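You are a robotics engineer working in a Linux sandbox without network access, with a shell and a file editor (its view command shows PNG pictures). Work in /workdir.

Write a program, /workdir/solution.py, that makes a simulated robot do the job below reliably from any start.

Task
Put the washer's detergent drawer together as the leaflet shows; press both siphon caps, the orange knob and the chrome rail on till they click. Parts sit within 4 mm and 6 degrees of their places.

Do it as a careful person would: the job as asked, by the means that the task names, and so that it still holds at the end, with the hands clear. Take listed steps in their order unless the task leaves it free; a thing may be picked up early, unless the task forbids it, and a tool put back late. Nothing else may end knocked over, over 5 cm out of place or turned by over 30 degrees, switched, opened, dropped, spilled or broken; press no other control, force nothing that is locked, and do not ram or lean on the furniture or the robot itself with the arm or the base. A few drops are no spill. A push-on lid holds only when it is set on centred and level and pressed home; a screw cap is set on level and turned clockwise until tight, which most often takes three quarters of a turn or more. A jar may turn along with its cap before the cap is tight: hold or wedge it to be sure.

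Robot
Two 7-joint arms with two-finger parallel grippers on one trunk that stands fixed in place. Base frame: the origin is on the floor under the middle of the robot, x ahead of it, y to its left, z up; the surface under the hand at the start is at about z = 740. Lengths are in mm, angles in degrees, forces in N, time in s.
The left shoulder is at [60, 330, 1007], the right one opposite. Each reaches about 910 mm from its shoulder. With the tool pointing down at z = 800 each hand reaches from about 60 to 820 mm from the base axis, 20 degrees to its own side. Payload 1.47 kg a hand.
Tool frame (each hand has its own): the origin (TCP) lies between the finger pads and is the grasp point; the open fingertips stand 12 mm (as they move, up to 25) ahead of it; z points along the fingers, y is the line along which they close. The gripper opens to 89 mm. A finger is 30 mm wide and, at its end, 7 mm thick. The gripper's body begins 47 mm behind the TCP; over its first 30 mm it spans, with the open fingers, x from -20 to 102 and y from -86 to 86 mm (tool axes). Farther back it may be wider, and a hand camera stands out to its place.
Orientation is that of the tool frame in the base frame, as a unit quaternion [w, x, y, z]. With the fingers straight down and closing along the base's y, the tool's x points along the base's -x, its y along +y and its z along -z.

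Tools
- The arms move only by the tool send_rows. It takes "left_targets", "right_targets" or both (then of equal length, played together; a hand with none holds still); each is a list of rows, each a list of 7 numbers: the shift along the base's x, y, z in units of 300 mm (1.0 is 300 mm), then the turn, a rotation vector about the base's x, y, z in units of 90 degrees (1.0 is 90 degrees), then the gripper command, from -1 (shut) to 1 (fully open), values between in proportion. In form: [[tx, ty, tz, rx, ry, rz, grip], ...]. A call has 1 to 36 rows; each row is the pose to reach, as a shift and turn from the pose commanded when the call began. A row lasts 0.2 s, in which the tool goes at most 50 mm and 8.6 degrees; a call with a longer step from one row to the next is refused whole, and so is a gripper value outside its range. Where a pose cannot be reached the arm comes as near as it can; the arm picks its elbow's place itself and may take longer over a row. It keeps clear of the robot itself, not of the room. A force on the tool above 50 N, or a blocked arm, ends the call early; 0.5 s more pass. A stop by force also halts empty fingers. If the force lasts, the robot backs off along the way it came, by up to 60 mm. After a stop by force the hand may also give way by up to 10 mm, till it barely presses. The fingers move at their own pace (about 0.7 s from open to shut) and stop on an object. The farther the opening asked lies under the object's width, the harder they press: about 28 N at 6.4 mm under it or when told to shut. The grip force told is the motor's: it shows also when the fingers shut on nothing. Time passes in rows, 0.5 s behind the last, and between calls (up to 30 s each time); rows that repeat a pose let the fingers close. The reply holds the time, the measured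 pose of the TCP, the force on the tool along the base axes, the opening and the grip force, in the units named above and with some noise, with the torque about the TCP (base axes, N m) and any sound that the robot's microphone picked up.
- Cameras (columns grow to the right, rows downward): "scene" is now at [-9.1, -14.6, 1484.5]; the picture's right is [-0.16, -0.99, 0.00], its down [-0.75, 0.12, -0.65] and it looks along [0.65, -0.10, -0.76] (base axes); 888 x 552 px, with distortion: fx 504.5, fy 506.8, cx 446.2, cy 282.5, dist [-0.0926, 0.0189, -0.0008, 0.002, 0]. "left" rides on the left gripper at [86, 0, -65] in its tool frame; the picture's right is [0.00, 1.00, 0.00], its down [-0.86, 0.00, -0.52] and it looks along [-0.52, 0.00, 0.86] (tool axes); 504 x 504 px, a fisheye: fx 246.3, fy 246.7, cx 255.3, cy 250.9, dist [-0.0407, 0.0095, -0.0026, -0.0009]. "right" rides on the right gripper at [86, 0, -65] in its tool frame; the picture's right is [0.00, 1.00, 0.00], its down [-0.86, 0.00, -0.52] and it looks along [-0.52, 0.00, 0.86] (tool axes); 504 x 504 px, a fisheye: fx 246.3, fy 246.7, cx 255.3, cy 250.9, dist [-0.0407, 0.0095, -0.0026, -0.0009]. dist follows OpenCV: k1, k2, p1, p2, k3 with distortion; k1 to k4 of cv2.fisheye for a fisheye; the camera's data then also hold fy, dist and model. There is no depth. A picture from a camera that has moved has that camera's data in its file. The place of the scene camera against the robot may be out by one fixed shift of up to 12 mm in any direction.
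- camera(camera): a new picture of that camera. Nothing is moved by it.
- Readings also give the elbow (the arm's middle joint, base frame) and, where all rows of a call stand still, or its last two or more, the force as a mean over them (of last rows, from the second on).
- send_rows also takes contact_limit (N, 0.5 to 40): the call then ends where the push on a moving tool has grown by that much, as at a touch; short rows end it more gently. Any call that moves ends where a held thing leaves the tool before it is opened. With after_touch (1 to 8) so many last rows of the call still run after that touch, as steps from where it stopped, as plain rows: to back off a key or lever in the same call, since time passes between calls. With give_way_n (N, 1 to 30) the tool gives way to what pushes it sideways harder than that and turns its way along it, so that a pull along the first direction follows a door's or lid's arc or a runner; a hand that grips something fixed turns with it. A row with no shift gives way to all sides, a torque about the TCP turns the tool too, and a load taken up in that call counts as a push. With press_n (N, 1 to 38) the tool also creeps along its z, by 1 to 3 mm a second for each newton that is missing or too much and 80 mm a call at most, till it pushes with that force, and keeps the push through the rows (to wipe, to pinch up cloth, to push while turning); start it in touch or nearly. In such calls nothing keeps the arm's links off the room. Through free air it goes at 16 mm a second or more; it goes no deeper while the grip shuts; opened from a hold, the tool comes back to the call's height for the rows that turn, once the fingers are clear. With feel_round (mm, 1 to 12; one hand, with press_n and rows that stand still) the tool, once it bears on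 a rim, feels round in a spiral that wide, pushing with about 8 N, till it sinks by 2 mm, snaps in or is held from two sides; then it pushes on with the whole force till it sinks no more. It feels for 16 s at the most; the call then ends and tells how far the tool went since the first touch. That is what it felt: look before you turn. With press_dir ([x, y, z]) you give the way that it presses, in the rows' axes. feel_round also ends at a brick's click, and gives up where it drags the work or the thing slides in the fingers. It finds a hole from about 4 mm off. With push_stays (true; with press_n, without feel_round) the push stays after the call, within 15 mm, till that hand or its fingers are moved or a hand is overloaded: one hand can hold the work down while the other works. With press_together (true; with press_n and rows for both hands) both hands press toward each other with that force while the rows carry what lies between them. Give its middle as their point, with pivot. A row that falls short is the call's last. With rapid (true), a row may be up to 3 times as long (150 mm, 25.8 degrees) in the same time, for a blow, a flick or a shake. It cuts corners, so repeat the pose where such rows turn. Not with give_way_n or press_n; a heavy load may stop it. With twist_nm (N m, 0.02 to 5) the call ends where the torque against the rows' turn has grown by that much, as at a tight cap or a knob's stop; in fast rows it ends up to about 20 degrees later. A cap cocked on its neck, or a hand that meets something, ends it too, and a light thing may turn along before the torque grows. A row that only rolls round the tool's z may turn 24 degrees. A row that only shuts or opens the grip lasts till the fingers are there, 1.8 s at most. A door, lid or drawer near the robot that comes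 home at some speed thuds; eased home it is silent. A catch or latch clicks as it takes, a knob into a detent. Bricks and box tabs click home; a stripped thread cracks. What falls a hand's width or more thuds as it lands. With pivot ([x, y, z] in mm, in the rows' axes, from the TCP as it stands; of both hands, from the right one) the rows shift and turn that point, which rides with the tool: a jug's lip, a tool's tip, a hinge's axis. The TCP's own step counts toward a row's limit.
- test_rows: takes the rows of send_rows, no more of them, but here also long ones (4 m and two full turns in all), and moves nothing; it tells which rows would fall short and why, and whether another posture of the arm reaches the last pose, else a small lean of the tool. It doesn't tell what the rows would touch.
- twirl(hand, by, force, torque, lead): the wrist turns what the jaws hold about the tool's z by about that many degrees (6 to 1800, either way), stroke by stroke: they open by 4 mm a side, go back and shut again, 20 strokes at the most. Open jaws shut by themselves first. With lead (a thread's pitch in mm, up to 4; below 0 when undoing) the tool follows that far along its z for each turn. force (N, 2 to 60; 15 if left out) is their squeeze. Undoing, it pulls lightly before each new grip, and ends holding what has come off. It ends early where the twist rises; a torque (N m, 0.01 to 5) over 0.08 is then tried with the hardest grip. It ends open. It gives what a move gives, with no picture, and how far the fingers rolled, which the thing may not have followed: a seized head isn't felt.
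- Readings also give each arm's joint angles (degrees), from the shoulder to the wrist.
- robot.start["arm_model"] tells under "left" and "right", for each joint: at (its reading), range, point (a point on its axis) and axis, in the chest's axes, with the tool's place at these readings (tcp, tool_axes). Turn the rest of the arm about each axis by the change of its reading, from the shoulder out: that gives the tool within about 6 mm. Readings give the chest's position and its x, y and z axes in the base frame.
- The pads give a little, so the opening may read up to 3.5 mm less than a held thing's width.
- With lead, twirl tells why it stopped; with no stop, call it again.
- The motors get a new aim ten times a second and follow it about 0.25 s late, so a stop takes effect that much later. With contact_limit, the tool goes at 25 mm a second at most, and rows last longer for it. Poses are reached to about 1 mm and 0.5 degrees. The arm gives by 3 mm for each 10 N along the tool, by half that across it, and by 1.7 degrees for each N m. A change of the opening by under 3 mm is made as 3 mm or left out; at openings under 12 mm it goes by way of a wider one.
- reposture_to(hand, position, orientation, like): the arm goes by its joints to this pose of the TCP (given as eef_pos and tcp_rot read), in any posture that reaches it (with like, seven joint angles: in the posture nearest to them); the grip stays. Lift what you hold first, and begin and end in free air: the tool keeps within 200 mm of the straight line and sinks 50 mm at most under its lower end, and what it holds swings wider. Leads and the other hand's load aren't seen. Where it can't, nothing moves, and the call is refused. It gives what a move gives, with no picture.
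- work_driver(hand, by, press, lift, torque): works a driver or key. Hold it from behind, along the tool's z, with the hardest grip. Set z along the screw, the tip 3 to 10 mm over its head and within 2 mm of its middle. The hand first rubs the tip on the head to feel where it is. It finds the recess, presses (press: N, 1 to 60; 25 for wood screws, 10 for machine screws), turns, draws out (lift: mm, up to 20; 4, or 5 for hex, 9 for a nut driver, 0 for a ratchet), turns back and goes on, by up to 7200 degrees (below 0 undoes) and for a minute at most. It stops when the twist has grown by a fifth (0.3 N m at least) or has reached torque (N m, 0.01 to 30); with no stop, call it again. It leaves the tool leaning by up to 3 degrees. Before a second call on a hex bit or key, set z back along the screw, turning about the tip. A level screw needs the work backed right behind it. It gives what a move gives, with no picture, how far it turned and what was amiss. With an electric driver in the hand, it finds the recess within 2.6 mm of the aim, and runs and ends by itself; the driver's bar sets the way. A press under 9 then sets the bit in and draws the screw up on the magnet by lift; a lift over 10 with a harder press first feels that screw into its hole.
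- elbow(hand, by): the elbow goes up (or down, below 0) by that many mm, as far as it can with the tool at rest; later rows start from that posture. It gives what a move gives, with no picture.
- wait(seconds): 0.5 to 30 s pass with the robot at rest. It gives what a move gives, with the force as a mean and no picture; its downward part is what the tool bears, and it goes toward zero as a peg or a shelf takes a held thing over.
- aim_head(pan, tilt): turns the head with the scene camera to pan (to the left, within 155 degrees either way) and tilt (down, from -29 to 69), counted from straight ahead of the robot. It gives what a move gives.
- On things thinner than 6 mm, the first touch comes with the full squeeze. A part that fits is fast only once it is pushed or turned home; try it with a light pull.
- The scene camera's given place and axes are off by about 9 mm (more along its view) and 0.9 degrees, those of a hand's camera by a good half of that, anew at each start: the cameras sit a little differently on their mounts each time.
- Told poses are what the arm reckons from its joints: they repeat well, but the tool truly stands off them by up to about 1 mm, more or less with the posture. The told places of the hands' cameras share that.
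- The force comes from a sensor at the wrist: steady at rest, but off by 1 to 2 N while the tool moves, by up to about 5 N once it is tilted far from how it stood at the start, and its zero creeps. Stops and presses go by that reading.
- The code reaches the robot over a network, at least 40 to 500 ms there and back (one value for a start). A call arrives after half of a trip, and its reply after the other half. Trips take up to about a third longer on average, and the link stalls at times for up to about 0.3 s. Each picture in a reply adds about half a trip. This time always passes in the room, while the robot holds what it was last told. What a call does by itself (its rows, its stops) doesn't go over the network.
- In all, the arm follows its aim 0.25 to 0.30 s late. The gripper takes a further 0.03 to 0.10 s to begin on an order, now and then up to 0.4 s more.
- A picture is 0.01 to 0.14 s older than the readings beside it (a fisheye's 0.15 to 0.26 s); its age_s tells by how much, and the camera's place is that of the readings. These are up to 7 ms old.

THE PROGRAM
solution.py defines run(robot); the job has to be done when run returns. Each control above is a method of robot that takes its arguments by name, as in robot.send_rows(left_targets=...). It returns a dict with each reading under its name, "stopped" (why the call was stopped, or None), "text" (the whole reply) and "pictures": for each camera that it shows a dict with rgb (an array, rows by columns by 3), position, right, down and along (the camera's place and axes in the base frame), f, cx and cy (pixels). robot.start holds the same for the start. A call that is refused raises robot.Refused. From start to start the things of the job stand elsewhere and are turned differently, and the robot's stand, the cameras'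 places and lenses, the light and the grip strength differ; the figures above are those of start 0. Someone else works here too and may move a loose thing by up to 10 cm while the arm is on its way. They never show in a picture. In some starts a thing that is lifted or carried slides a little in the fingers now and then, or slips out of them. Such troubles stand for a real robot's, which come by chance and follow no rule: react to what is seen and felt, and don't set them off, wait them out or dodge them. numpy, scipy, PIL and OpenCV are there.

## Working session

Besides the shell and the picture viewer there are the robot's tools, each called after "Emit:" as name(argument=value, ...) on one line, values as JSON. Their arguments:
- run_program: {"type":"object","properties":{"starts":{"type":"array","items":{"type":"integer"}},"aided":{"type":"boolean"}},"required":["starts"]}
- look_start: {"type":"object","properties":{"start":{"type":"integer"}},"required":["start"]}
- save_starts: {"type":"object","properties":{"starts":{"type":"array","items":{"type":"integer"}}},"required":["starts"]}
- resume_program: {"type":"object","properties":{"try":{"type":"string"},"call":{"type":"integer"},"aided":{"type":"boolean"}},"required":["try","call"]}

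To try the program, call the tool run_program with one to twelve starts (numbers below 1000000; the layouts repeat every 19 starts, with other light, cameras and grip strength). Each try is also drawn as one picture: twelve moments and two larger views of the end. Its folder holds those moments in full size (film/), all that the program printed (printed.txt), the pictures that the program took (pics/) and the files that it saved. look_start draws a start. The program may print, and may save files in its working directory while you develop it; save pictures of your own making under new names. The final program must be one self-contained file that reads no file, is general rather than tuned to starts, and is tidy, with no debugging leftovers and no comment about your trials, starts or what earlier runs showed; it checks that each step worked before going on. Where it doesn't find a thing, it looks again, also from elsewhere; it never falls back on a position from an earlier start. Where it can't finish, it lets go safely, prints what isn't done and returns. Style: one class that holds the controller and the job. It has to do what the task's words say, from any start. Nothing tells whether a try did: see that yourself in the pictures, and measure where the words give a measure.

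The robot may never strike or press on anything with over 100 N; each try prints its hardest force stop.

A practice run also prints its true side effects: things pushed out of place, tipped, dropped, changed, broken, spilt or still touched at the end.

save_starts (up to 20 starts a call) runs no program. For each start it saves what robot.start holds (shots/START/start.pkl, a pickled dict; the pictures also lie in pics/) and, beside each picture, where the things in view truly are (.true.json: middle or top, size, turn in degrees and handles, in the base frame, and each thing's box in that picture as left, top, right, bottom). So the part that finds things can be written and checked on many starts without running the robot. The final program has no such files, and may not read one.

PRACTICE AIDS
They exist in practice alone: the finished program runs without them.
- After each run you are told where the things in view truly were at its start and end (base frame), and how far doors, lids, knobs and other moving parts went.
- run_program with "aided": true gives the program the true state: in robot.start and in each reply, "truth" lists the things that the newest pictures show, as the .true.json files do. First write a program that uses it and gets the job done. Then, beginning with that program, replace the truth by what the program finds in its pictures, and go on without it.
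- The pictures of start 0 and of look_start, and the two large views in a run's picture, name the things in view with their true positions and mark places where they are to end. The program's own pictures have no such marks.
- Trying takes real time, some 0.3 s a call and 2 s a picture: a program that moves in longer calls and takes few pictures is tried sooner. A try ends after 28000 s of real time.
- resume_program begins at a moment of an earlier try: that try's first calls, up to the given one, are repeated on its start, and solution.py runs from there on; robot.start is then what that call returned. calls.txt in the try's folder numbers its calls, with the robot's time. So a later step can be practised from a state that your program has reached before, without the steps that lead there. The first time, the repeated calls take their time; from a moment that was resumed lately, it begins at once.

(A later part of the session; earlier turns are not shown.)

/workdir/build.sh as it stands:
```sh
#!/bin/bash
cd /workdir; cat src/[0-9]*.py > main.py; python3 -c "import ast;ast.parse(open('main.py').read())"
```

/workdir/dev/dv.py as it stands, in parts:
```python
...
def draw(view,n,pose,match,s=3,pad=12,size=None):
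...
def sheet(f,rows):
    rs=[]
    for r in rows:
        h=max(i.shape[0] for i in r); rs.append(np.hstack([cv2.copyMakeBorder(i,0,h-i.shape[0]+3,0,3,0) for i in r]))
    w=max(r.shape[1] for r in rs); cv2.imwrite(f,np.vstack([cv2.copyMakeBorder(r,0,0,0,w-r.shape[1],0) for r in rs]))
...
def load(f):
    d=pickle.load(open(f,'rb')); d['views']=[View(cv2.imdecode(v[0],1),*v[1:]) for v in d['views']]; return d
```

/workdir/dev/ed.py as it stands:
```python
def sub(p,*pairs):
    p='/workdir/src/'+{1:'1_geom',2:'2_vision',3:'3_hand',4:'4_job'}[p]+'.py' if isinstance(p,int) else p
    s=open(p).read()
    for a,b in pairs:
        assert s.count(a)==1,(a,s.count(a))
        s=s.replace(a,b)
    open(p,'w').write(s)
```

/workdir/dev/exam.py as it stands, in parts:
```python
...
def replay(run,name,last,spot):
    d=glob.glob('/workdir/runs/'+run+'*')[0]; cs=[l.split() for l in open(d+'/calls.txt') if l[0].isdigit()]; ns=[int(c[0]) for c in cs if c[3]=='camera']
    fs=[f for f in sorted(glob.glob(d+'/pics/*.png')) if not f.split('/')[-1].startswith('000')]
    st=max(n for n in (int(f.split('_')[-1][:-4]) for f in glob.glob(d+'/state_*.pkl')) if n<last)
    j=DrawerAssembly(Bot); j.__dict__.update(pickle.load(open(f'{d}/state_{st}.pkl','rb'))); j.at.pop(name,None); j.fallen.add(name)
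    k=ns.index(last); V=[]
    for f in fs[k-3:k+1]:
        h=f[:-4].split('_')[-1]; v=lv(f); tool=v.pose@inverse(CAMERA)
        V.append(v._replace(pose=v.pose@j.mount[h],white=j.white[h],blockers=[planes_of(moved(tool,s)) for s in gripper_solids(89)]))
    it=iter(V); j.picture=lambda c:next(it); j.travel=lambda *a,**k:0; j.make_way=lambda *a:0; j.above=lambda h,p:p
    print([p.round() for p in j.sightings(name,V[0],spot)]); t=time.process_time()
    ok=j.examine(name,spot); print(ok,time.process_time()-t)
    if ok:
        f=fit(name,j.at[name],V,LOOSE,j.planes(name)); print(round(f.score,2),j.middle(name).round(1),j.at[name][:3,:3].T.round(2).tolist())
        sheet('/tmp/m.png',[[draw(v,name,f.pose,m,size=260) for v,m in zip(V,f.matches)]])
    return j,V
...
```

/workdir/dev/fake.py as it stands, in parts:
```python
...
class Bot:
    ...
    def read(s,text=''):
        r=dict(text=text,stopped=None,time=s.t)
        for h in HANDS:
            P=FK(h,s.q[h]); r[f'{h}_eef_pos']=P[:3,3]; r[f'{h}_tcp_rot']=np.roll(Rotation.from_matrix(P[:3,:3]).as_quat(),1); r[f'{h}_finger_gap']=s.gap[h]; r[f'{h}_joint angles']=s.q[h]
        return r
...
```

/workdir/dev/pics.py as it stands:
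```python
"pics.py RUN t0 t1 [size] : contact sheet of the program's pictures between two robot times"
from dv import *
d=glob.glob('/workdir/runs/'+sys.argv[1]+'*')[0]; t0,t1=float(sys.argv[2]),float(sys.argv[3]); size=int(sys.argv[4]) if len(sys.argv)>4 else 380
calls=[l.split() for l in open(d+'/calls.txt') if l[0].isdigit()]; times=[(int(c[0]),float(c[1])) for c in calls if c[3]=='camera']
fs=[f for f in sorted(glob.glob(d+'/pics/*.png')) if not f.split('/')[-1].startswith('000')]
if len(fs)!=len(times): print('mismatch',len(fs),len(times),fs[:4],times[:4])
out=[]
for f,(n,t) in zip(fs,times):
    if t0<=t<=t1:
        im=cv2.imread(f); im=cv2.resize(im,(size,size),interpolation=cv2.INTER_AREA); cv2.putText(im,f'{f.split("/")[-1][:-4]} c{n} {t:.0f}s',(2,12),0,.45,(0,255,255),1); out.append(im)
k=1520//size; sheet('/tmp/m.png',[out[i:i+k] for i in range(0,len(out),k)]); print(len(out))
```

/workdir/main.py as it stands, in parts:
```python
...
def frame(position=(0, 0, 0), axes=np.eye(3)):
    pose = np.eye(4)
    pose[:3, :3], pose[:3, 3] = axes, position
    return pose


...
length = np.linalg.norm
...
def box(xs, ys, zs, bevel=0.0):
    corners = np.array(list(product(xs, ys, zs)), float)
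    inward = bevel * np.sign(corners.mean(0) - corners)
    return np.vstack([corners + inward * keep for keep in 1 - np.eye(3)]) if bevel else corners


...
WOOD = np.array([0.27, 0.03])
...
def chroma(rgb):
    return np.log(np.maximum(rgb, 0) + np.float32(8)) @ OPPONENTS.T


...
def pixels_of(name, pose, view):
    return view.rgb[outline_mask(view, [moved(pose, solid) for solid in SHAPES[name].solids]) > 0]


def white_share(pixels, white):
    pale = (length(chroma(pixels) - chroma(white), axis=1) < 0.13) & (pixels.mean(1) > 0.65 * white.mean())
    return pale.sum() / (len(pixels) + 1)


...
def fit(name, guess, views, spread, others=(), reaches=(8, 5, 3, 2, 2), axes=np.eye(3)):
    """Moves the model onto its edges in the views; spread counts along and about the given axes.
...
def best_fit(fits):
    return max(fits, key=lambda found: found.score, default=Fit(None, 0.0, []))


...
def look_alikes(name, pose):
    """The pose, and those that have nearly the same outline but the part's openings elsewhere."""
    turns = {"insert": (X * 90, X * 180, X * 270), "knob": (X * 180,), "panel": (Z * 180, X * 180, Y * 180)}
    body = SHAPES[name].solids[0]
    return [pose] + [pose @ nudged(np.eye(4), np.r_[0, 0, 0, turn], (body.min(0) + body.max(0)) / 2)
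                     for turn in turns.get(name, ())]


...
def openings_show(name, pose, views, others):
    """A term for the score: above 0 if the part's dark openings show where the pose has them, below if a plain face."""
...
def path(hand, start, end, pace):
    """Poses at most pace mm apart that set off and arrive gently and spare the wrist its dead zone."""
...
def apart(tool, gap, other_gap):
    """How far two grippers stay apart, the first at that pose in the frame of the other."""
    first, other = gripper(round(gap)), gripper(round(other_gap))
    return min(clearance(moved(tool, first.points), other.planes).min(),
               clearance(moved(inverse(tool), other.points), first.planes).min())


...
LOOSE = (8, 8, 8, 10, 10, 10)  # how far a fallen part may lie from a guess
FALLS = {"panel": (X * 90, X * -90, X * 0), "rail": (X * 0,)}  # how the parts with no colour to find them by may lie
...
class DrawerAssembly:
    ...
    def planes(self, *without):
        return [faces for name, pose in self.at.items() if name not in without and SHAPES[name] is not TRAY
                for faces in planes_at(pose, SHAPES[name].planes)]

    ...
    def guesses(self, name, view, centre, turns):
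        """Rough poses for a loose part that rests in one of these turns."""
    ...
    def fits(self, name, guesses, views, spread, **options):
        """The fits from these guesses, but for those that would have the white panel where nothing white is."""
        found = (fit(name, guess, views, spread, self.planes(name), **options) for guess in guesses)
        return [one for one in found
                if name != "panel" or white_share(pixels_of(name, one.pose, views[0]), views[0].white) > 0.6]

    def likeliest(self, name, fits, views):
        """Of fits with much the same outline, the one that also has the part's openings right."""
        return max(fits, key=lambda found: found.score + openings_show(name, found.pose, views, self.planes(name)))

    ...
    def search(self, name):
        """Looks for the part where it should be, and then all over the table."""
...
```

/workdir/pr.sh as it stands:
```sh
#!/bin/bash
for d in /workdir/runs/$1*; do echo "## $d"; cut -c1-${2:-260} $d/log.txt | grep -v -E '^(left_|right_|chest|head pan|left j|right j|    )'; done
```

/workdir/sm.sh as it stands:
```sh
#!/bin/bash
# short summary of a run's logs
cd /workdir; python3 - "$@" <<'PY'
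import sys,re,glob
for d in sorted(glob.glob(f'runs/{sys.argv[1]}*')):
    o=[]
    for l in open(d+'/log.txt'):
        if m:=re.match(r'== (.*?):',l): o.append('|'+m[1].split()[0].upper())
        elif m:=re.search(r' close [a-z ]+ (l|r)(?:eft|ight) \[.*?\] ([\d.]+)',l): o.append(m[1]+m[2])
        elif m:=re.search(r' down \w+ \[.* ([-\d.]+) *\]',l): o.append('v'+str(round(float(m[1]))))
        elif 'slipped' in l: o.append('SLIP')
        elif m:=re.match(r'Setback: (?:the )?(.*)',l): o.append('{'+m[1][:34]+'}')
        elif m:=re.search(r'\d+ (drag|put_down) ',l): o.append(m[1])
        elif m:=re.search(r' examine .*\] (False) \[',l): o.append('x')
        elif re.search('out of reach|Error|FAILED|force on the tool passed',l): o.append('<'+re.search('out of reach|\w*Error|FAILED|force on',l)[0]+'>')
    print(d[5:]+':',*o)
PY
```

Emit:
run_program(starts=[4,7,8,9])

```text
start 4: the program ran to its end; ended at 1931 s after 1075 calls; force stops 0; side effects: dose release on the floor; picture: runs/023_start4/film.png
truly, at the start (base frame, mm): detergent drawer shell middle [650.0, -44.0, 769.0], turned 96.0 degrees; liquid gate middle [710.0, 147.0, 775.0], turned -89.0 degrees; drawer divider middle [708.0, 267.0, 775.0], turned -89.0 degrees; prewash insert middle [603.0, -241.0, 773.0], turned -91.0 degrees; softener cover middle [599.0, -376.0, 756.0], turned -1.0 degrees; drawer front panel middle [735.0, -314.0, 782.0], turned -91.0 degrees; blue siphon cap middle [564.0, 220.0, 757.0], turned 29.0 degrees; pink siphon cap middle [571.0, 115.0, 756.0], turned 69.0 degrees; release knob middle [598.0, 276.0, 752.0], turned -89.0 degrees; chrome grip rail middle [671.0, -313.0, 751.0], turned -91.0 degrees; hand towel middle [616.0,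 -759.0, 1173.0], its own corners [[495.0, -762.0, 1045.0], [734.0, -769.0, 1047.0], [732.0, -746.0, 1055.0], [498.0, -751.0, 1056.0]], 6% lying open; drawer insert tray middle [649.0, 206.0, 749.0], turned -89.0 degrees
truly, at the end (base frame, mm): detergent drawer shell middle [384.0, -7.0, 769.0], turned 1.0 degrees; liquid gate middle [335.0, -3.0, 775.0], turned 1.0 degrees; drawer divider middle [437.0, 15.0, 775.0], turned 1.0 degrees; prewash insert middle [439.0, -63.0, 773.0], turned -179.0 degrees; softener cover middle [389.0, -51.0, 794.0], turned 1.0 degrees; drawer front panel middle [385.0, -109.0, 782.0], turned 1.0 degrees; blue siphon cap middle [387.0, 62.0, 779.0], turned 81.0 degrees; pink siphon cap middle [436.0, 63.0, 779.0], turned -178.0 degrees; release knob middle [387.0, 982.0, 8.0], turned 118.0 degrees; chrome grip rail middle [385.0, -113.0, 822.0], turned 1.0 degrees; drawer front tray middle [656.0, -304.0, 749.0], turned -92.0 degrees; drawer insert tray middle [652.0, 205.0, 749.0], turned -88.0 degrees
Setback: the knob is not to be seen.
Setback: the knob is not to be seen.
Setback: the knob is not to be seen.
FAILED knob
Setback: the panel slipped out of the fingers.
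Setback: forced drag.
Setback: the rail slipped out of the fingers.
Setback: forced drag.

start 7: the program ran to its end; ended at 1887 s after 866 calls; force stops 0; side effects: none; picture: runs/023_start7/film.png
truly, at the start (base frame, mm): detergent drawer shell middle [510.0, -32.0, 769.0], turned 94.0 degrees; liquid gate middle [671.0, 159.0, 775.0], turned -92.0 degrees; drawer divider middle [675.0, 279.0, 775.0], turned -92.0 degrees; prewash insert middle [567.0, -206.0, 773.0], turned -100.0 degrees; softener cover middle [543.0, -338.0, 756.0], turned -10.0 degrees; drawer front panel middle [686.0, -298.0, 782.0], turned -100.0 degrees; blue siphon cap middle [602.0, 151.0, 757.0], turned 154.0 degrees; pink siphon cap middle [531.0, 173.0, 757.0], turned 132.0 degrees; release knob middle [566.0, 293.0, 752.0], turned -92.0 degrees; chrome grip rail middle [623.0, -287.0, 751.0], turned -100.0 degrees; drawer insert tray middle [613.0, 222.0, 749.0], turned -92.0 degrees; small red t-shirt middle [859.0, 249.0, 764.0], its own corners (two of the hem, then the upper outer ends) [[866.0, 220.0, 741.0], [878.0, 242.0, 741.0], [836.0, 299.0, 741.0], [939.0, 233.0, 747.0]], the middle of its top edge [798.0, 249.0, 750.0], 23% lying open; drawer front tray middle [609.0, -284.0, 749.0], turned -100.0 degrees
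truly, at the end (base frame, mm): detergent drawer shell middle [355.0, -12.0, 769.0], turned 0.0 degrees; liquid gate middle [305.0, -8.0, 775.0], turned -180.0 degrees; drawer divider middle [408.0, 10.0, 775.0], turned 0.0 degrees; prewash insert middle [407.0, -67.0, 773.0], turned 180.0 degrees; softener cover middle [358.0, -55.0, 794.0], turned 1.0 degrees; drawer front panel middle [356.0, -114.0, 782.0], turned 0.0 degrees; blue siphon cap middle [358.0, 57.0, 779.0], turned -56.0 degrees; pink siphon cap middle [407.0, 57.0, 779.0], turned 56.0 degrees; release knob middle [305.0, 74.0, 798.0], turned 31.0 degrees; chrome grip rail middle [356.0, -117.0, 822.0], turned 0.0 degrees; drawer front tray middle [608.0, -284.0, 749.0], turned -100.0 degrees; drawer insert tray middle [616.0, 219.0, 749.0], turned -92.0 degrees; hand towel middle [566.0, -709.0, 1173.0], its own corners [[445.0, -712.0, 1045.0], [684.0, -719.0, 1047.0], [682.0, -696.0, 1055.0], [448.0, -701.0, 1056.0]], 6% lying open
Setback: the cover slipped out of the fingers.
Setback: forced drag.
Setback: the knob slipped out of the fingers.
Setback: forced drag.
Setback: the panel slipped out of the fingers.
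Setback: forced drag.
Setback: the rail slipped out of the fingers.
Setback: forced drag.

start 8: the program ran to its end; ended at 2476 s after 1347 calls; force stops 0; side effects: none; picture: runs/023_start8/film.png
truly, at the start (base frame, mm): detergent drawer shell middle [608.0, -16.0, 769.0], turned 98.0 degrees; liquid gate middle [684.0, 172.0, 775.0], turned -87.0 degrees; drawer divider middle [677.0, 292.0, 775.0], turned -87.0 degrees; prewash insert middle [551.0, -210.0, 773.0], turned -83.0 degrees; softener cover middle [567.0, -344.0, 756.0], turned 7.0 degrees; drawer front panel middle [692.0, -263.0, 782.0], turned -83.0 degrees; blue siphon cap middle [602.0, 159.0, 757.0], turned -60.0 degrees; pink siphon cap middle [572.0, 217.0, 757.0], turned -73.0 degrees; release knob middle [567.0, 296.0, 752.0], turned -87.0 degrees; chrome grip rail middle [629.0, -271.0, 751.0], turned -83.0 degrees; drawer front tray middle [614.0, -273.0, 749.0], turned -83.0 degrees; drawer insert tray middle [621.0, 228.0, 749.0], turned -87.0 degrees
truly, at the end (base frame, mm): detergent drawer shell middle [349.0, -93.0, 769.0], turned -12.0 degrees; liquid gate middle [301.0, -79.0, 775.0], turned -12.0 degrees; drawer divider middle [541.0, 3.0, 745.0], turned -180.0 degrees; prewash insert middle [388.0, -159.0, 773.0], turned -13.0 degrees; softener cover middle [343.0, -136.0, 794.0], turned -12.0 degrees; drawer front panel middle [328.0, -192.0, 782.0], turned -12.0 degrees; blue siphon cap middle [407.0, -60.0, 766.0], turned 27.0 degrees; pink siphon cap middle [414.0, -36.0, 779.0], turned -172.0 degrees; release knob middle [318.0, 2.0, 798.0], turned -158.0 degrees; chrome grip rail middle [327.0, -196.0, 822.0], turned 168.0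 degrees; drawer front tray middle [614.0, -273.0, 749.0], turned -83.0 degrees; drawer insert tray middle [617.0, 233.0, 749.0], turned -86.0 degrees; hand towel middle [566.0, -709.0, 1173.0], its own corners [[445.0, -712.0, 1045.0], [684.0, -719.0, 1047.0], [682.0, -696.0, 1055.0], [448.0, -701.0, 1056.0]], 6% lying open
Setback: forced drag.
Setback: the fingers did not close on the knob.
Setback: the panel slipped out of the fingers.
Setback: forced drag.
Setback: the rail slipped out of the fingers.
Setback: forced drag.
Setback: the rail does not go in.
Setback: the rail slipped out of the fingers.

start 9: the program ran to its end; ended at 3372 s after 1326 calls; force stops 0; side effects: none; picture: runs/023_start9/film.png
truly, at the start (base frame, mm): detergent drawer shell middle [577.0, -95.0, 769.0], turned -96.0 degrees; liquid gate middle [727.0, 147.0, 775.0], turned -93.0 degrees; drawer divider middle [733.0, 267.0, 775.0], turned -93.0 degrees; prewash insert middle [611.0, -286.0, 773.0], turned -93.0 degrees; softener cover middle [603.0, -421.0, 756.0], turned -3.0 degrees; drawer front panel middle [740.0, -364.0, 782.0], turned -93.0 degrees; blue siphon cap middle [687.0, 222.0, 757.0], turned 55.0 degrees; pink siphon cap middle [594.0, 187.0, 757.0], turned -43.0 degrees; release knob middle [624.0, 282.0, 752.0], turned -93.0 degrees; chrome grip rail middle [676.0, -360.0, 751.0], turned -93.0 degrees; drawer insert tray middle [670.0, 210.0, 749.0], turned -93.0 degrees
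truly, at the end (base frame, mm): detergent drawer shell middle [402.0, -9.0, 769.0], turned 1.0 degrees; liquid gate middle [352.0, -5.0, 775.0], turned 1.0 degrees; drawer divider middle [455.0, 13.0, 775.0], turned -179.0 degrees; prewash insert middle [454.0, -63.0, 773.0], turned 0.0 degrees; softener cover middle [406.0, -52.0, 794.0], turned 1.0 degrees; drawer front panel middle [572.0, -312.0, 763.0], turned -51.0 degrees; blue siphon cap middle [404.0, 60.0, 779.0], turned -135.0 degrees; pink siphon cap middle [454.0, 61.0, 779.0], turned 39.0 degrees; release knob middle [571.0, -60.0, 748.0], turned 152.0 degrees; chrome grip rail middle [402.0, -229.0, 747.0], turned 0.0 degrees; drawer front tray middle [687.0, -333.0, 749.0], turned -99.0 degrees; drawer insert tray middle [666.0, 215.0, 749.0], turned -93.0 degrees
FAILED panel
Setback: the rail slipped out of the fingers.
Setback: forced drag.
Setback: there is nothing under the rail to take it.
Setback: there is nothing under the rail to take it.
Setback: there is nothing under the rail to take it.
Setback: there is nothing under the rail to take it.
FAILED rail
```

```bash
cd /workdir; ./sm.sh 023 | sed 's/drag {forced drag.}/D/g' | cut -c1-1500
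```

```text
023_start4: {views of the shell do not agree.} |BLUE l19 SLIP D l19 r26 v4 |PINK l19 SLIP D {pink cap is seen in a new place ea} l19 r26 v2 |GATE l12 SLIP D l53 r12 v1 |DIVIDER l12 SLIP D l47.5 r12 v0 |INSERT r60 SLIP D r60 l60 v1 |COVER r30 SLIP D r30 v0 |KNOB l24 SLIP x {knob is not to be seen.} {knob is not to be seen.} {knob is not to be seen.} {knob is not to be seen.} x {knob is not to be seen.} <FAILED> |PANEL r13.5 SLIP D r69 l13.5 v1 |RAIL r22 SLIP D r22 v0
023_start7: |BLUE l19 SLIP D v-11 l26 put_down r19 l26 v2 |PINK l19 SLIP D r19 l26 v3 |GATE l12 SLIP D r53 l12 v2 |DIVIDER l12 SLIP D r47.5 l12 v2 |INSERT r60 SLIP D r46 l60 v1 |COVER r30 SLIP D r30 v1 |KNOB l24 SLIP D l24 v3 |PANEL r13.5 SLIP D l69 r13.5 v1 |RAIL r22 SLIP D r22 v1
023_start8: |BLUE l19 r26 SLIP x D drag {there was no room to take the blue} drag {there was no room to take the blue} drag {there was no room to take the blue} drag {there was no room to take the blue} <FAILED> |PINK l19 SLIP D l19 r26 v8 v8 v7 v22 v7 put_down {pink cap does not go in.} r26 v6 |GATE l12 SLIP D l53 {fingers did not close on the gate.} l53 r26 v2 |DIVIDER l12 SLIP D l47.5 r26 v42 v42 v43 v42 v42 put_down {divider does not go in.} r47.5 SLIP l47.5 r12 v43 v42 v43 v42 v42 put_down {divider does not go in.} r12 v43 v43 v43 v43 v43 put_down {divider does not go in.} <FAILED> |INSERT r60 SLIP D r60 l60 v2 |COVER r30 SLIP D r30 v1 |KNOB l24 SLIP D l24 r24 put_down {fingers did not close on the knob.} l24 r24 v2 |PANEL r13.5 SLIP D l69 r13.5 v2 |RAIL r22 SLIP D r22 v8 v8 v8 v8 v8 put_down {rail does not go in.} r22 SLIP r22 v0
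023_start9: |BLUE l19 SLIP D r19 l26 v2 |PINK l19 SLIP D l19 r26 v0 |GATE l12 SLIP D l12 v2 |DIVIDER l12 SLIP D l47.5 r26 v2 |INSERT r60 SLIP x {insert is not to be seen.} D r60 l60 v4 |COVER D r30 SLIP r30 v0 |KNOB l24 SLIP D l24 r24 put_down {fingers did not close on the knob.} r24 l24 put_down {fingers did not close on the knob.} r24 l24 put_down {fingers did not close on the knob.} r24 l24 put_down {fingers did not close on the knob.} <FAILED> |PANEL r13.5 SLIP x x x {panel is not to be seen.} x x {panel is not to be seen.} x {panel is not to be seen.} x x x {panel is not to be seen.} x {panel is not to be seen.} <FAILED> |RAIL r22 SLIP D r22 v-7 {there is nothing under the rail to} v-7 {there is nothing under the rail to} v-7 {there is nothing under the rail to} v-8 {there is nothing under the rail to} <FAILED> put_down<stdin>:12: SyntaxWarning: invalid escape sequence '\w'
```

```bash
cd /workdir && sed -i "s/re.search('out of reach|\\\\w/re.search(r'out of reach|\\\\w/" sm.sh; python3 - <<'EOF'
import re,glob,numpy as np
for d in sorted(glob.glob('runs/023*')):
    L=open(d+'/log.txt').read().split('\n'); o=[]
    for i,l in enumerate(L):
        if m:=re.search(r' drag ([a-z ]+) \[(.*?)\] \[(.*?)\]',l):
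            a,s=(np.array(x.split(),float) for x in m.groups()[1:])
            for k in L[i+1:i+12]:
                if e:=re.search(r' examine .* True \[.*?\] \[(.*?)\]',k): b=np.array(e[1].split(),float); o.append(f'{m[1][:4]}:{(b-a)@s/45:.0f}/{np.linalg.norm(b-a):.0f}'); break
    print(*o)
EOF
./pr.sh 023_start9 150 | sed -n '/== knob/,/== panel/p' | grep -v 'large shell' | sed -n '12,30p'
```

```text
blue:-2/21 pink:4/15 gate:44/44 divi:28/28 inse:45/45 cove:44/44 pane:34/51 rail:27/27
blue:12/13 pink:7/11 gate:38/38 divi:1/1 inse:46/46 cove:41/41 knob:42/42 pane:44/45 rail:44/44
blue:5/7 blue:40/42 blue:44/44 blue:42/42 pink:22/22 gate:40/47 divi:38/46 inse:43/43 cove:44/44 knob:44/44 pane:40/40 rail:44/44
blue:63/73 pink:4/5 gate:6/7 divi:44/44 inse:45/45 cove:127/132 knob:45/45 rail:41/41
Setback: forced drag.
  703 examine knob [420.1 237.3 769.9] True [0.81, 0.81, 0.81, 0.81, 0.81, 0.65, 0.81, 0.81] [412.2 237.3 748. ] x[-1.  -0.3  0. ] z[-0. -0. -1.]
  703 grasp knob left hand over 131 [412.5 237.8 768.6 -27.2  -1.4   0.7] 24 42 cpu 0.8
  706 locate knob 0.9 [412.6 236.1 748. ] x-167 z-139 tilt178
  709 close knob left [412.8 236.5 768.5 -12.1  -1.3   0.3] 24 23.7
  710 hand_over put in 24 42
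  715 hand knob 0.69 shell 0.92 [ 2.1 -1.7] off [ 218.2 -129.7  102. ] [ 86.   33.5 -36.8] slid [ 2.  -0.9  0.8]
  718 hand knob 0.60 shell 0.92 [ 2.1 -1.7] off [ 218.2 -130.   102.1] [ 85.5  34.4 -35.8] slid [-0.   0.   0.2]
  721 close knob right [571.5 -78.4 891.8  79.7  90.2  -0.7] 24 34.3 short [-0.2  0.1  0.3]
  724 put_down knob
Setback: the fingers did not close on the knob.
  747 examine knob [570.2 -60.3 769.9] True [0.92, 0.93, 0.94, 0.95, 0.94, 0.94, 0.95, 0.92] [569.6 -60.9 747.5] x[ 0.1  1.  -0. ] z[-0.1 -0.  -1. ]
  747 grasp knob right hand over 166 [569.8 -60.8 768.1  -1.2  -0.1   0. ] 24 42 cpu 0.9
  750 locate knob 0.95 [569.8 -61.2 747.5] x93 z-170 tilt177
  753 close knob right [570.1 -61.1 768.    8.4  -0.1  -0. ] 24 23.9
  754 hand_over put in 24 42
  759 hand knob 0.65 shell 0.92 [ 2.1 -1.7] off [ 214.7 -146.3  103.4] [-85.1 -34.2 -34.8] slid [-1.8  0.3  1.7]
  762 hand knob 0.59 shell 0.92 [ 2.1 -1.7] off [ 214.9 -146.4  103.5] [-85.7 -33.1 -36. ] slid [ 0.3 -0.2 -0.2]
  765 close knob left [569.1 -41.9 893.5 -80.2 -89.8   1.8] 24 35.1 short [-0.1 -0.3  0.9]
```

```bash
cd /workdir && python3 - <<'EOF'
import sys; sys.path.insert(0,'dev')
from ed import sub
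sub(4,("""            if (all(apart(grasp.tool @ frame(Z * -back), opening, width) > 1.2 for back in (0, 15, 45))
""","""            if (apart(grasp.tool, grasp.width, width) > 2.5
                    and all(apart(grasp.tool @ frame(Z * -back), opening, width) > 1.2 for back in (0, 15, 45))
"""))
EOF
./build.sh; ./pr.sh 023_start9 130 | sed -n '/== panel/,/== rail/p' | grep -E 'exam|drop' | head -5; n=$(./pr.sh 023_start9 130 | sed -n '/== panel/,/== rail/p' | grep -m1 exam | awk '{print $1}'); t=$(awk -v n=$n '$1==n{print $2}' runs/023_start9/calls.txt); python3 dev/pics.py 023_start9 $(python3 -c "print($t-24,$t+.1)") 380
```

```text
  forced drop at row 12 [ 568.2 -225.9  915.6]
  904 examine panel [ 595.9 -345.4  749.6] False [0.14, 0.15, 0.77, 0.36, 0.77, 0.14, 0.11, 0.13] False
  938 examine panel [584.4 244.7 745.3] False [0.1, 0.23, 0.41, 0.3, 0.32, 0.19, 0.13, 0.15] False
  950 examine panel [655.7 303.7 763.3] False [0.17, 0.16, 0.27, 0.22, 0.3, 0.18, 0.26, 0.2] False
  976 examine panel [ 717.6 -257.3  743.2] False [0.2, 0.13, 0.17, 0.22, 0.13, 0.18, 0.12, 0.13] False
5
```

View /tmp/m.png

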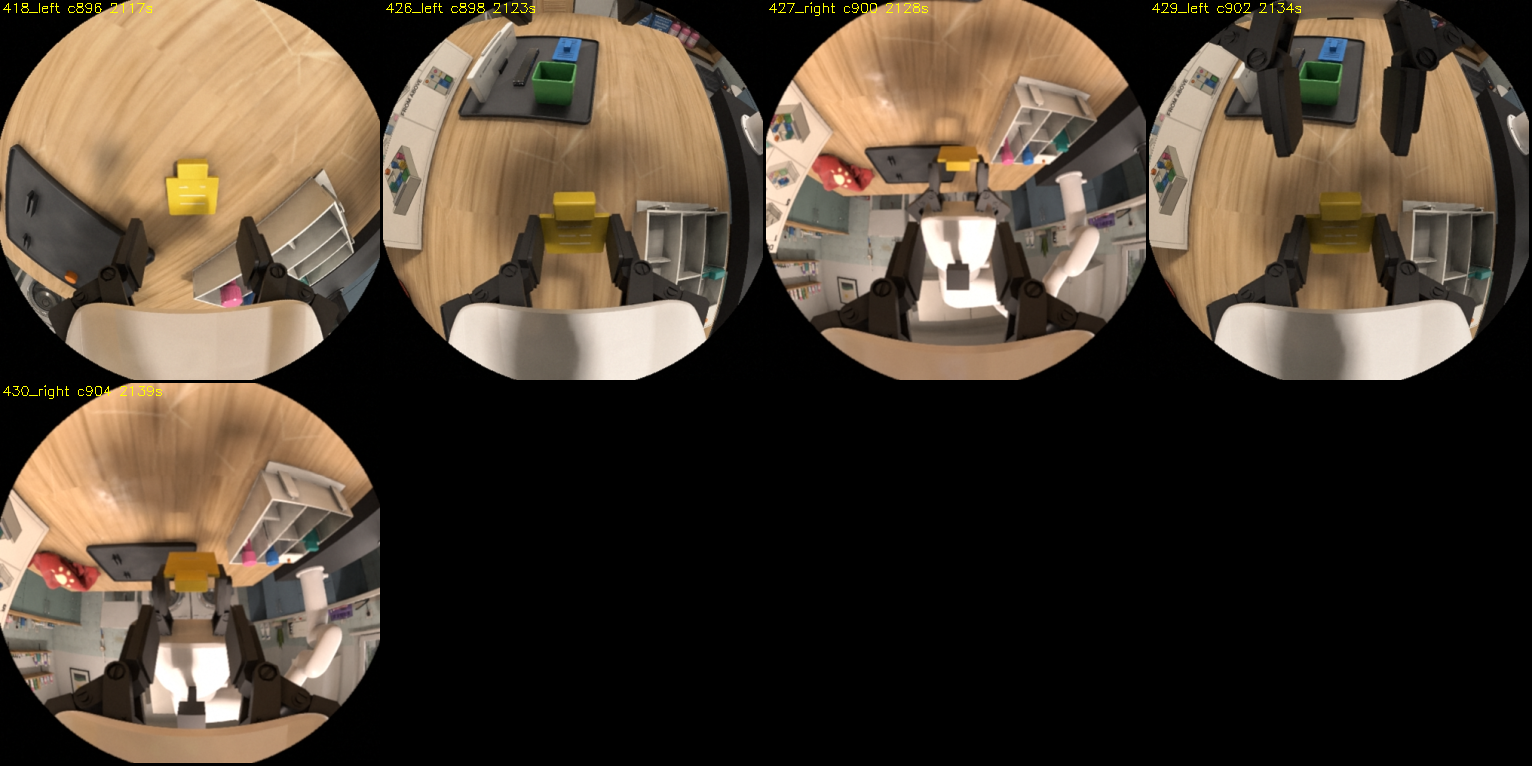

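```bash
cd /workdir && sed -i "s#sorted(glob.glob(d+'/pics/\*.png'))#sorted(glob.glob(d+'/pics/*.png'),key=lambda f:int(f.split('/')[-1].split('_')[0]))#" dev/pics.py dev/exam.py; python3 dev/pics.py 023_start9 2118 2139.5 380
```

```text
4
```

View /tmp/m.png

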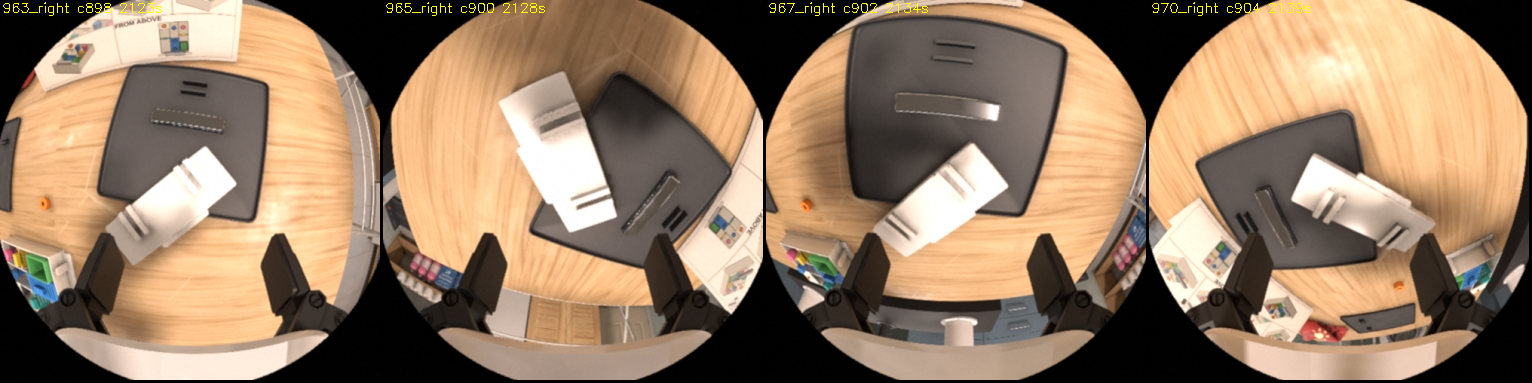

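```bash
cd /workdir && cat > /tmp/t.py <<'EOF'
import sys; sys.path.insert(0,'/workdir/dev')
from dv import *
for f in sorted(glob.glob('/workdir/runs/02[23]*/exam_*.pkl')):
    d=pickle.load(open(f,'rb'))
    if d['name']!='panel': continue
    d=load(f); V=d['views']; j=DrawerAssembly(type('B',(),{'start':{}})); j.at=d['at']; j.at.pop('panel',None); j.fitted=d['fitted']; j.table=d['table']
    fs=[fit('panel',g,V,LOOSE,j.planes('panel'),reaches=(14,8,5,3,2,2)) for g in j.guesses('panel',V[0],d['spot'],FALLS['panel'])]; b=best_fit(fs)
    px=[pixels_of('panel',b.pose,v) for v in V]
    print(f[14:],round(b.score,2),[round(float(white_share(p,v.white)),2) for p,v in zip(px,V)],(np.median(chroma(px[0]),0)-chroma(V[0].white)).round(2),round(np.median(px[0].mean(1))/V[0].white.mean(),2),V[0].white)
EOF
python3 /tmp/t.py
```

```text
022_start0/exam_682.pkl 0.71 [0.96, 1.0, 0.98, 0.96] [-0.02  0.  ] 1.53 [145. 151. 160.]
022_start2/exam_568.pkl 0.81 [0.98, 0.99, 0.99, 0.98] [-0.05 -0.01] 1.88 [134. 128. 120.]
022_start2/exam_593.pkl 0.8 [0.98, 1.0, 0.99, 0.98] [-0.05 -0.01] 1.85 [134. 128. 120.]
022_start2/exam_631.pkl 0.67 [0.98, 0.91, 0.98, 0.98] [ 0.05 -0.01] 1.29 [129. 121. 114.]
022_start3/exam_552.pkl 0.82 [1.0, 0.98, 0.97, 0.98] [-0.04 -0.01] 1.74 [126. 121. 117.]
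023_start4/exam_935.pkl 0.65 [0.94, 0.86, 0.94, 0.88] [-0.04 -0.01] 1.74 [140. 133. 120.]
023_start4/exam_956.pkl 0.71 [0.98, 0.96, 0.97, 0.96] [-0.06 -0.01] 1.84 [140. 133. 120.]
023_start7/exam_723.pkl 0.82 [0.99, 1.0, 0.99, 0.99] [-0.03 -0.  ] 2.03 [120. 118. 116.]
023_start7/exam_745.pkl 0.81 [0.97, 0.99, 1.0, 0.98] [-0.03 -0.01] 1.83 [120. 118. 116.]
023_start8/exam_1118.pkl 0.75 [0.99, 0.99, 0.99, 0.97] [-0.07  0.  ] 1.93 [138. 130. 122.]
023_start8/exam_1138.pkl 0.77 [0.99, 0.99, 1.0, 0.98] [-0.07  0.  ] 1.83 [138. 130. 122.]
023_start9/exam_1013.pkl 0.37 [0.02, 0.0, 0.0, 0.02] [0.2  0.02] 1.16 [149. 136. 118.]
023_start9/exam_1065.pkl 0.3 [0.49, 0.23, 0.21, 0.07] [-0.1  -0.02] 0.65 [149. 136. 118.]
023_start9/exam_1090.pkl 0.76 [0.55, 0.39, 0.31, 0.45] [-0.12  0.01] 1.61 [174. 154. 138.]
023_start9/exam_1100.pkl 0.25 [0.76, 0.59, 0.15, 0.38] [-0.05 -0.01] 0.9 [174. 154. 138.]
023_start9/exam_1137.pkl 0.35 [0.39, 0.77, 0.12, 0.06] [-0.09 -0.02] 0.64 [149. 136. 118.]
023_start9/exam_1158.pkl 0.77 [0.57, 0.39, 0.43, 0.95] [-0.08  0.01] 1.55 [174. 154. 138.]
023_start9/exam_904.pkl 0.77 [0.59, 0.45, 0.53, 0.8] [-0.08  0.  ] 1.55 [174. 154. 138.]
023_start9/exam_938.pkl 0.41 [0.14, 0.88, 0.16, 0.16] [-0.09 -0.02] 0.61 [149. 136. 118.]
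023_start9/exam_950.pkl 0.3 [0.0, 0.0, 0.0, 0.08] [0.21 0.02] 1.27 [149. 136. 118.]
023_start9/exam_976.pkl 0.22 [0.76, 0.59, 0.17, 0.34] [-0.05 -0.01] 0.89 [174. 154. 138.]
```

```bash
cd /workdir && python3 - <<'EOF'
import sys; sys.path.insert(0,'dev')
from ed import sub
sub(2,("""    pale = (length(chroma(pixels) - chroma(white), axis=1) < 0.13) & (pixels.mean(1) > 0.65 * white.mean())
    return pale.sum() / (len(pixels) + 1)
""","""    pale = length(chroma(pixels) - chroma(white) + 0.25 * WOOD, axis=1) < 0.19
    return (pale & (pixels.mean(1) > 0.65 * white.mean())).sum() / (len(pixels) + 1)
"""))
EOF
./build.sh; python3 /tmp/t.py | grep start9 | cut -c1-70; ./pr.sh 023_start8 150 | sed -n '/== rail/,$p' | grep -v 'large shell' | head -28
```

```text
023_start9/exam_1013.pkl 0.37 [0.01, 0.0, 0.0, 0.02] [0.2  0.02] 1.16 
023_start9/exam_1065.pkl 0.3 [0.49, 0.23, 0.21, 0.07] [-0.1  -0.02] 0.
023_start9/exam_1090.pkl 0.76 [0.99, 0.99, 0.99, 0.99] [-0.12  0.01] 1
023_start9/exam_1100.pkl 0.25 [0.91, 0.62, 0.18, 0.44] [-0.05 -0.01] 0
023_start9/exam_1137.pkl 0.35 [0.39, 0.77, 0.12, 0.05] [-0.09 -0.02] 0
023_start9/exam_1158.pkl 0.77 [0.98, 0.99, 0.98, 0.95] [-0.08  0.01] 1
023_start9/exam_904.pkl 0.77 [0.99, 0.98, 0.98, 0.96] [-0.08  0.  ] 1.
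023_start9/exam_938.pkl 0.41 [0.14, 0.89, 0.16, 0.16] [-0.09 -0.02] 0.
023_start9/exam_950.pkl 0.3 [0.0, 0.0, 0.0, 0.06] [0.21 0.02] 1.27 [14
023_start9/exam_976.pkl 0.22 [0.91, 0.62, 0.21, 0.39] [-0.05 -0.01] 0.
== rail: call 1178 t=2193.9 real=2362 cpu=173
  1181 locate rail 0.86 [ 629.5 -271.   750.6] x98 z-156 tilt0
  1181 grasp rail right put in -54 [ 629.4 -271.   773.8  -82.2    0.    -0. ] 22 40 cpu 0.2
  1184 locate rail 0.83 [ 628.6 -269.2  750.4] x97 z119 tilt0
  1187 close rail right [ 628.5 -269.2  773.6  -82.9    0.    -0. ] 22 22.1
  [1190 t=2217.4] heard: thud
  forced drop at row 4 [ 550.  -251.6  864.9]
Setback: the rail slipped out of the fingers.
  1206 examine rail [ 602.  -263.9  736.2] True [0.65, 0.28, 0.23, 0.65] [ 603.  -259.4  752.6] x[0.1 1.  0. ] z[-0.1 -0.   1. ]
  1209 touch 3 True 18.9 [-0.6  1.1  0.1]
  1210 drag rail [ 603.  -259.4  752.6] [ 39.  -22.5   0. ] [array([-0.1,  0.5, -1.5]), array([-2.6,  2.4,  5.7])]
Setback: forced drag.
  1226 examine rail [ 641.5 -281.5  745.4] True [0.74, 0.3, 0.22, 0.74] [ 641.8 -280.3  751.7] x[ 0.1  1.  -0. ] z[-0.  0.  1.]
  1226 grasp rail right put in -68 [ 641.7 -280.3  771.8  -95.8   -0.    -0.2] 22 40 cpu 0.2
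  1229 locate rail 0.75 [ 641.3 -279.2  752. ] x85 z162 tilt0
  1232 close rail right [ 641.2 -279.2  772.1  -95.3   -0.    -0.2] 22 22.1
  1238 hand rail 0.92 shell 0.88 [-0.6  1.6] off [ 1.2 -1.9 22.2] [-0.1  0.2 -0.1] slid [-0.4  0.2 -0. ]
  1241 hand rail 0.89 shell 0.88 [ 0. -0.] off [ 0.1  0.6 13.5] [0.  0.4 0.3] slid [ 0.3 -0.  -0. ]
  1243 down True [0.  1.1 8.2]
  1246 hand rail 0.88 shell 0.88 [-0.  -0.1] off [-0.2 -0.7 13.9] [-0.2 -0.1 -0.2] slid [ 0.2 -0.  -0. ]
  1249 down True [ 0.2 -0.3  8.1]
  1252 hand rail 0.85 shell 0.9 [0.1 0.1] off [ 0.2 -0.3 13.5] [ 0.1 -0.4 -0.2] slid [-0.3  0.  -0. ]
  1255 down True [-0.5  1.3  8.1]
  1258 hand rail 0.81 shell 0.89 [-0.1 -0. ] off [-0.3  0.2 14. ] [ 0.1  0.6 -0.1] slid [-0.1  0.1 -0. ]
  1261 down True [ 1.4 -0.   8. ]
  1264 hand rail 0.89 shell 0.85 [ 0.1 -0. ] off [-0.7 -0.4 13.3] [-0.3  0.1  0. ] slid [ 0.2 -0.2 -0. ]
  1267 down True [-0.9  0.8  8.2]
  1268 put_down rail
```

```bash
cd /workdir && cat > /tmp/t.py <<'EOF'
import sys; sys.path.insert(0,'/workdir/dev')
from dv import *
rows=[]
fs=[f for f in sorted(glob.glob('/workdir/runs/023_start8/exam_*.pkl'),key=lambda f:int(f.split('_')[-1][:-4])) if pickle.load(open(f,'rb'))['name']=='rail']
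for f in fs[1:]:
    d=load(f); print(f[-13:]); rows.append([draw(v._replace(rgb=(255*(v.rgb/255.)**.6).astype(np.uint8)),'rail',d['at']['rail'],None,size=230) for v in d['views']])
sheet('/tmp/m.png',rows)
EOF
python3 /tmp/t.py
```

```text
exam_1226.pkl
exam_1291.pkl
exam_1314.pkl
```

View /tmp/m.png

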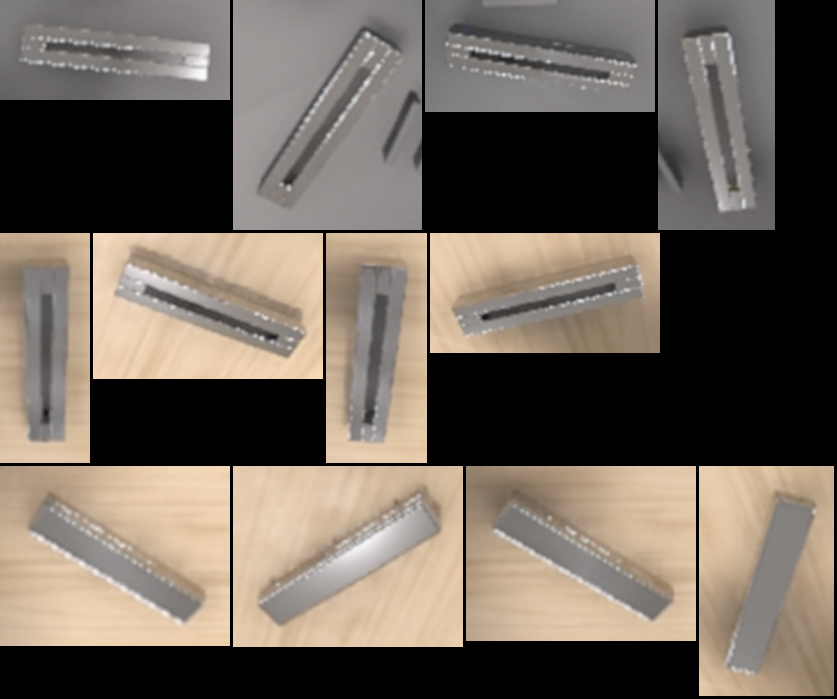

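```bash
cd /workdir && python3 - <<'EOF'
import sys; sys.path.insert(0,'dev')
from ed import sub
sub(1,("""            "panel": (box([*range(-59, -40), *range(41, 60)], (14.5,), range(6, 41, 6)), Y)}
""","""            "panel": (box([*range(-59, -40), *range(41, 60)], (14.5,), range(6, 41, 6)), Y),
            "rail": (box(range(-12, 13, 3), (-6, -5, -0.5, 0.5, 5, 6), (0,)), -Z)}
"""))
sub(2,("""    turns = {"insert": (X * 90, X * 180, X * 270), "knob": (X * 180,), "panel": (Z * 180, X * 180, Y * 180)}
""","""    rolls = (X * 90, X * 180, X * 270)
    turns = {"insert": rolls, "knob": (X * 180,), "panel": (Z * 180, X * 180, Y * 180), "rail": rolls}
"""))
sub(3,("""                 [(0, (0, 0, 8), Y, 22), *[(30, (end * 36, 0, 8), Y, 22) for end in (1, -1)]]),
""","""                 [(0, (0, 0, 8), Y, 22), *[(30, (end * 36, 0, 8), Y, 22) for end in (1, -1)]],
                 [(0, (end * 36, 0, 7), Z, 14.5) for end in (1, -1)], [(0, (end * 36, 0, 6), Y, 22) for end in (1, -1)]),
"""))
sub(4,('''"rail": (X * 0,)}  # how the parts with no colour to find them by may lie''','''"rail": (X * 0, X * 90)}  # how the colourless parts may lie'''))
EOF
./build.sh; cat > dev/rails.py <<'EOF'
from dv import *
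name=sys.argv[1]
for f in sorted(glob.glob('/workdir/runs/02*/exam_*.pkl')):
    d=pickle.load(open(f,'rb'))
    if d['name']!=name or name not in d['at']: continue
    d=load(f); V=d['views']; j=DrawerAssembly(type('B',(),{'start':{}})); j.at=d['at']; old=j.at.pop(name); j.fitted=d['fitted']; j.table=d['table']
    b=best_fit(j.fits(name,j.guesses(name,V[0],d['spot'],FALLS[name]) if name in FALLS else [old],V,LOOSE,reaches=(14,8,5,3,2,2)))
    al=j.fits(name,look_alikes(name,b.pose),V,LOOSE); w=j.likeliest(name,[b,*al],V)
    print(f[14:-4],'up',w.pose[2,2].round(1),*[f'({a.pose[2,2]:.0f} {a.score:.2f} {openings_show(name,a.pose,V,j.planes(name)):+.2f})' for a in al])
EOF
python3 dev/rails.py rail
```

```text
022_start0/exam_752 up 1.0 (1 0.82 +0.00) (-0 0.61 +0.13) (-1 0.82 -0.09) (0 0.61 +0.13)
022_start2/exam_686 up 0.0 (1 0.74 +0.00) (-0 0.61 +0.00) (-1 0.74 -0.09) (0 0.61 +0.15)
022_start3/exam_622 up 1.0 (1 0.80 +0.00) (0 0.48 +0.00) (-1 0.80 -0.08) (-0 0.48 +0.15)
023_start4/exam_1024 up 1.0 (1 0.78 +0.00) (-0 0.56 +0.00) (-1 0.78 -0.08) (0 0.56 +0.15)
023_start4/exam_1046 up 1.0 (1 0.77 +0.00) (0 0.56 +0.00) (-1 0.77 -0.09) (-0 0.57 +0.14)
023_start7/exam_815 up 1.0 (1 0.77 +0.00) (-0 0.62 +0.00) (-1 0.77 -0.09) (0 0.62 +0.15)
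023_start7/exam_837 up 1.0 (1 0.77 +0.00) (0 0.56 +0.00) (-1 0.77 -0.07) (-0 0.57 +0.15)
023_start8/exam_1206 up -0.1 (1 0.65 +0.00) (0 0.67 +0.00) (-1 0.65 +0.15) (-0 0.66 +0.15)
023_start8/exam_1226 up -1.0 (1 0.74 +0.00) (0 0.65 +0.00) (-1 0.74 +0.15) (-0 0.65 +0.15)
023_start8/exam_1291 up -1.0 (1 0.78 +0.00) (0 0.66 -0.05) (-1 0.78 +0.15) (-0 0.66 -0.03)
023_start8/exam_1314 up 1.0 (1 0.69 +0.00) (-0 0.53 +0.02) (-1 0.69 -0.08) (0 0.53 -0.03)
023_start9/exam_1225 up 1.0 (1 0.76 +0.00) (-0 0.54 -0.05) (-1 0.77 -0.08) (0 0.54 +0.00)
023_start9/exam_1247 up 1.0 (1 0.78 +0.00) (0 0.51 +0.04) (-1 0.78 -0.10) (-0 0.51 -0.03)
```

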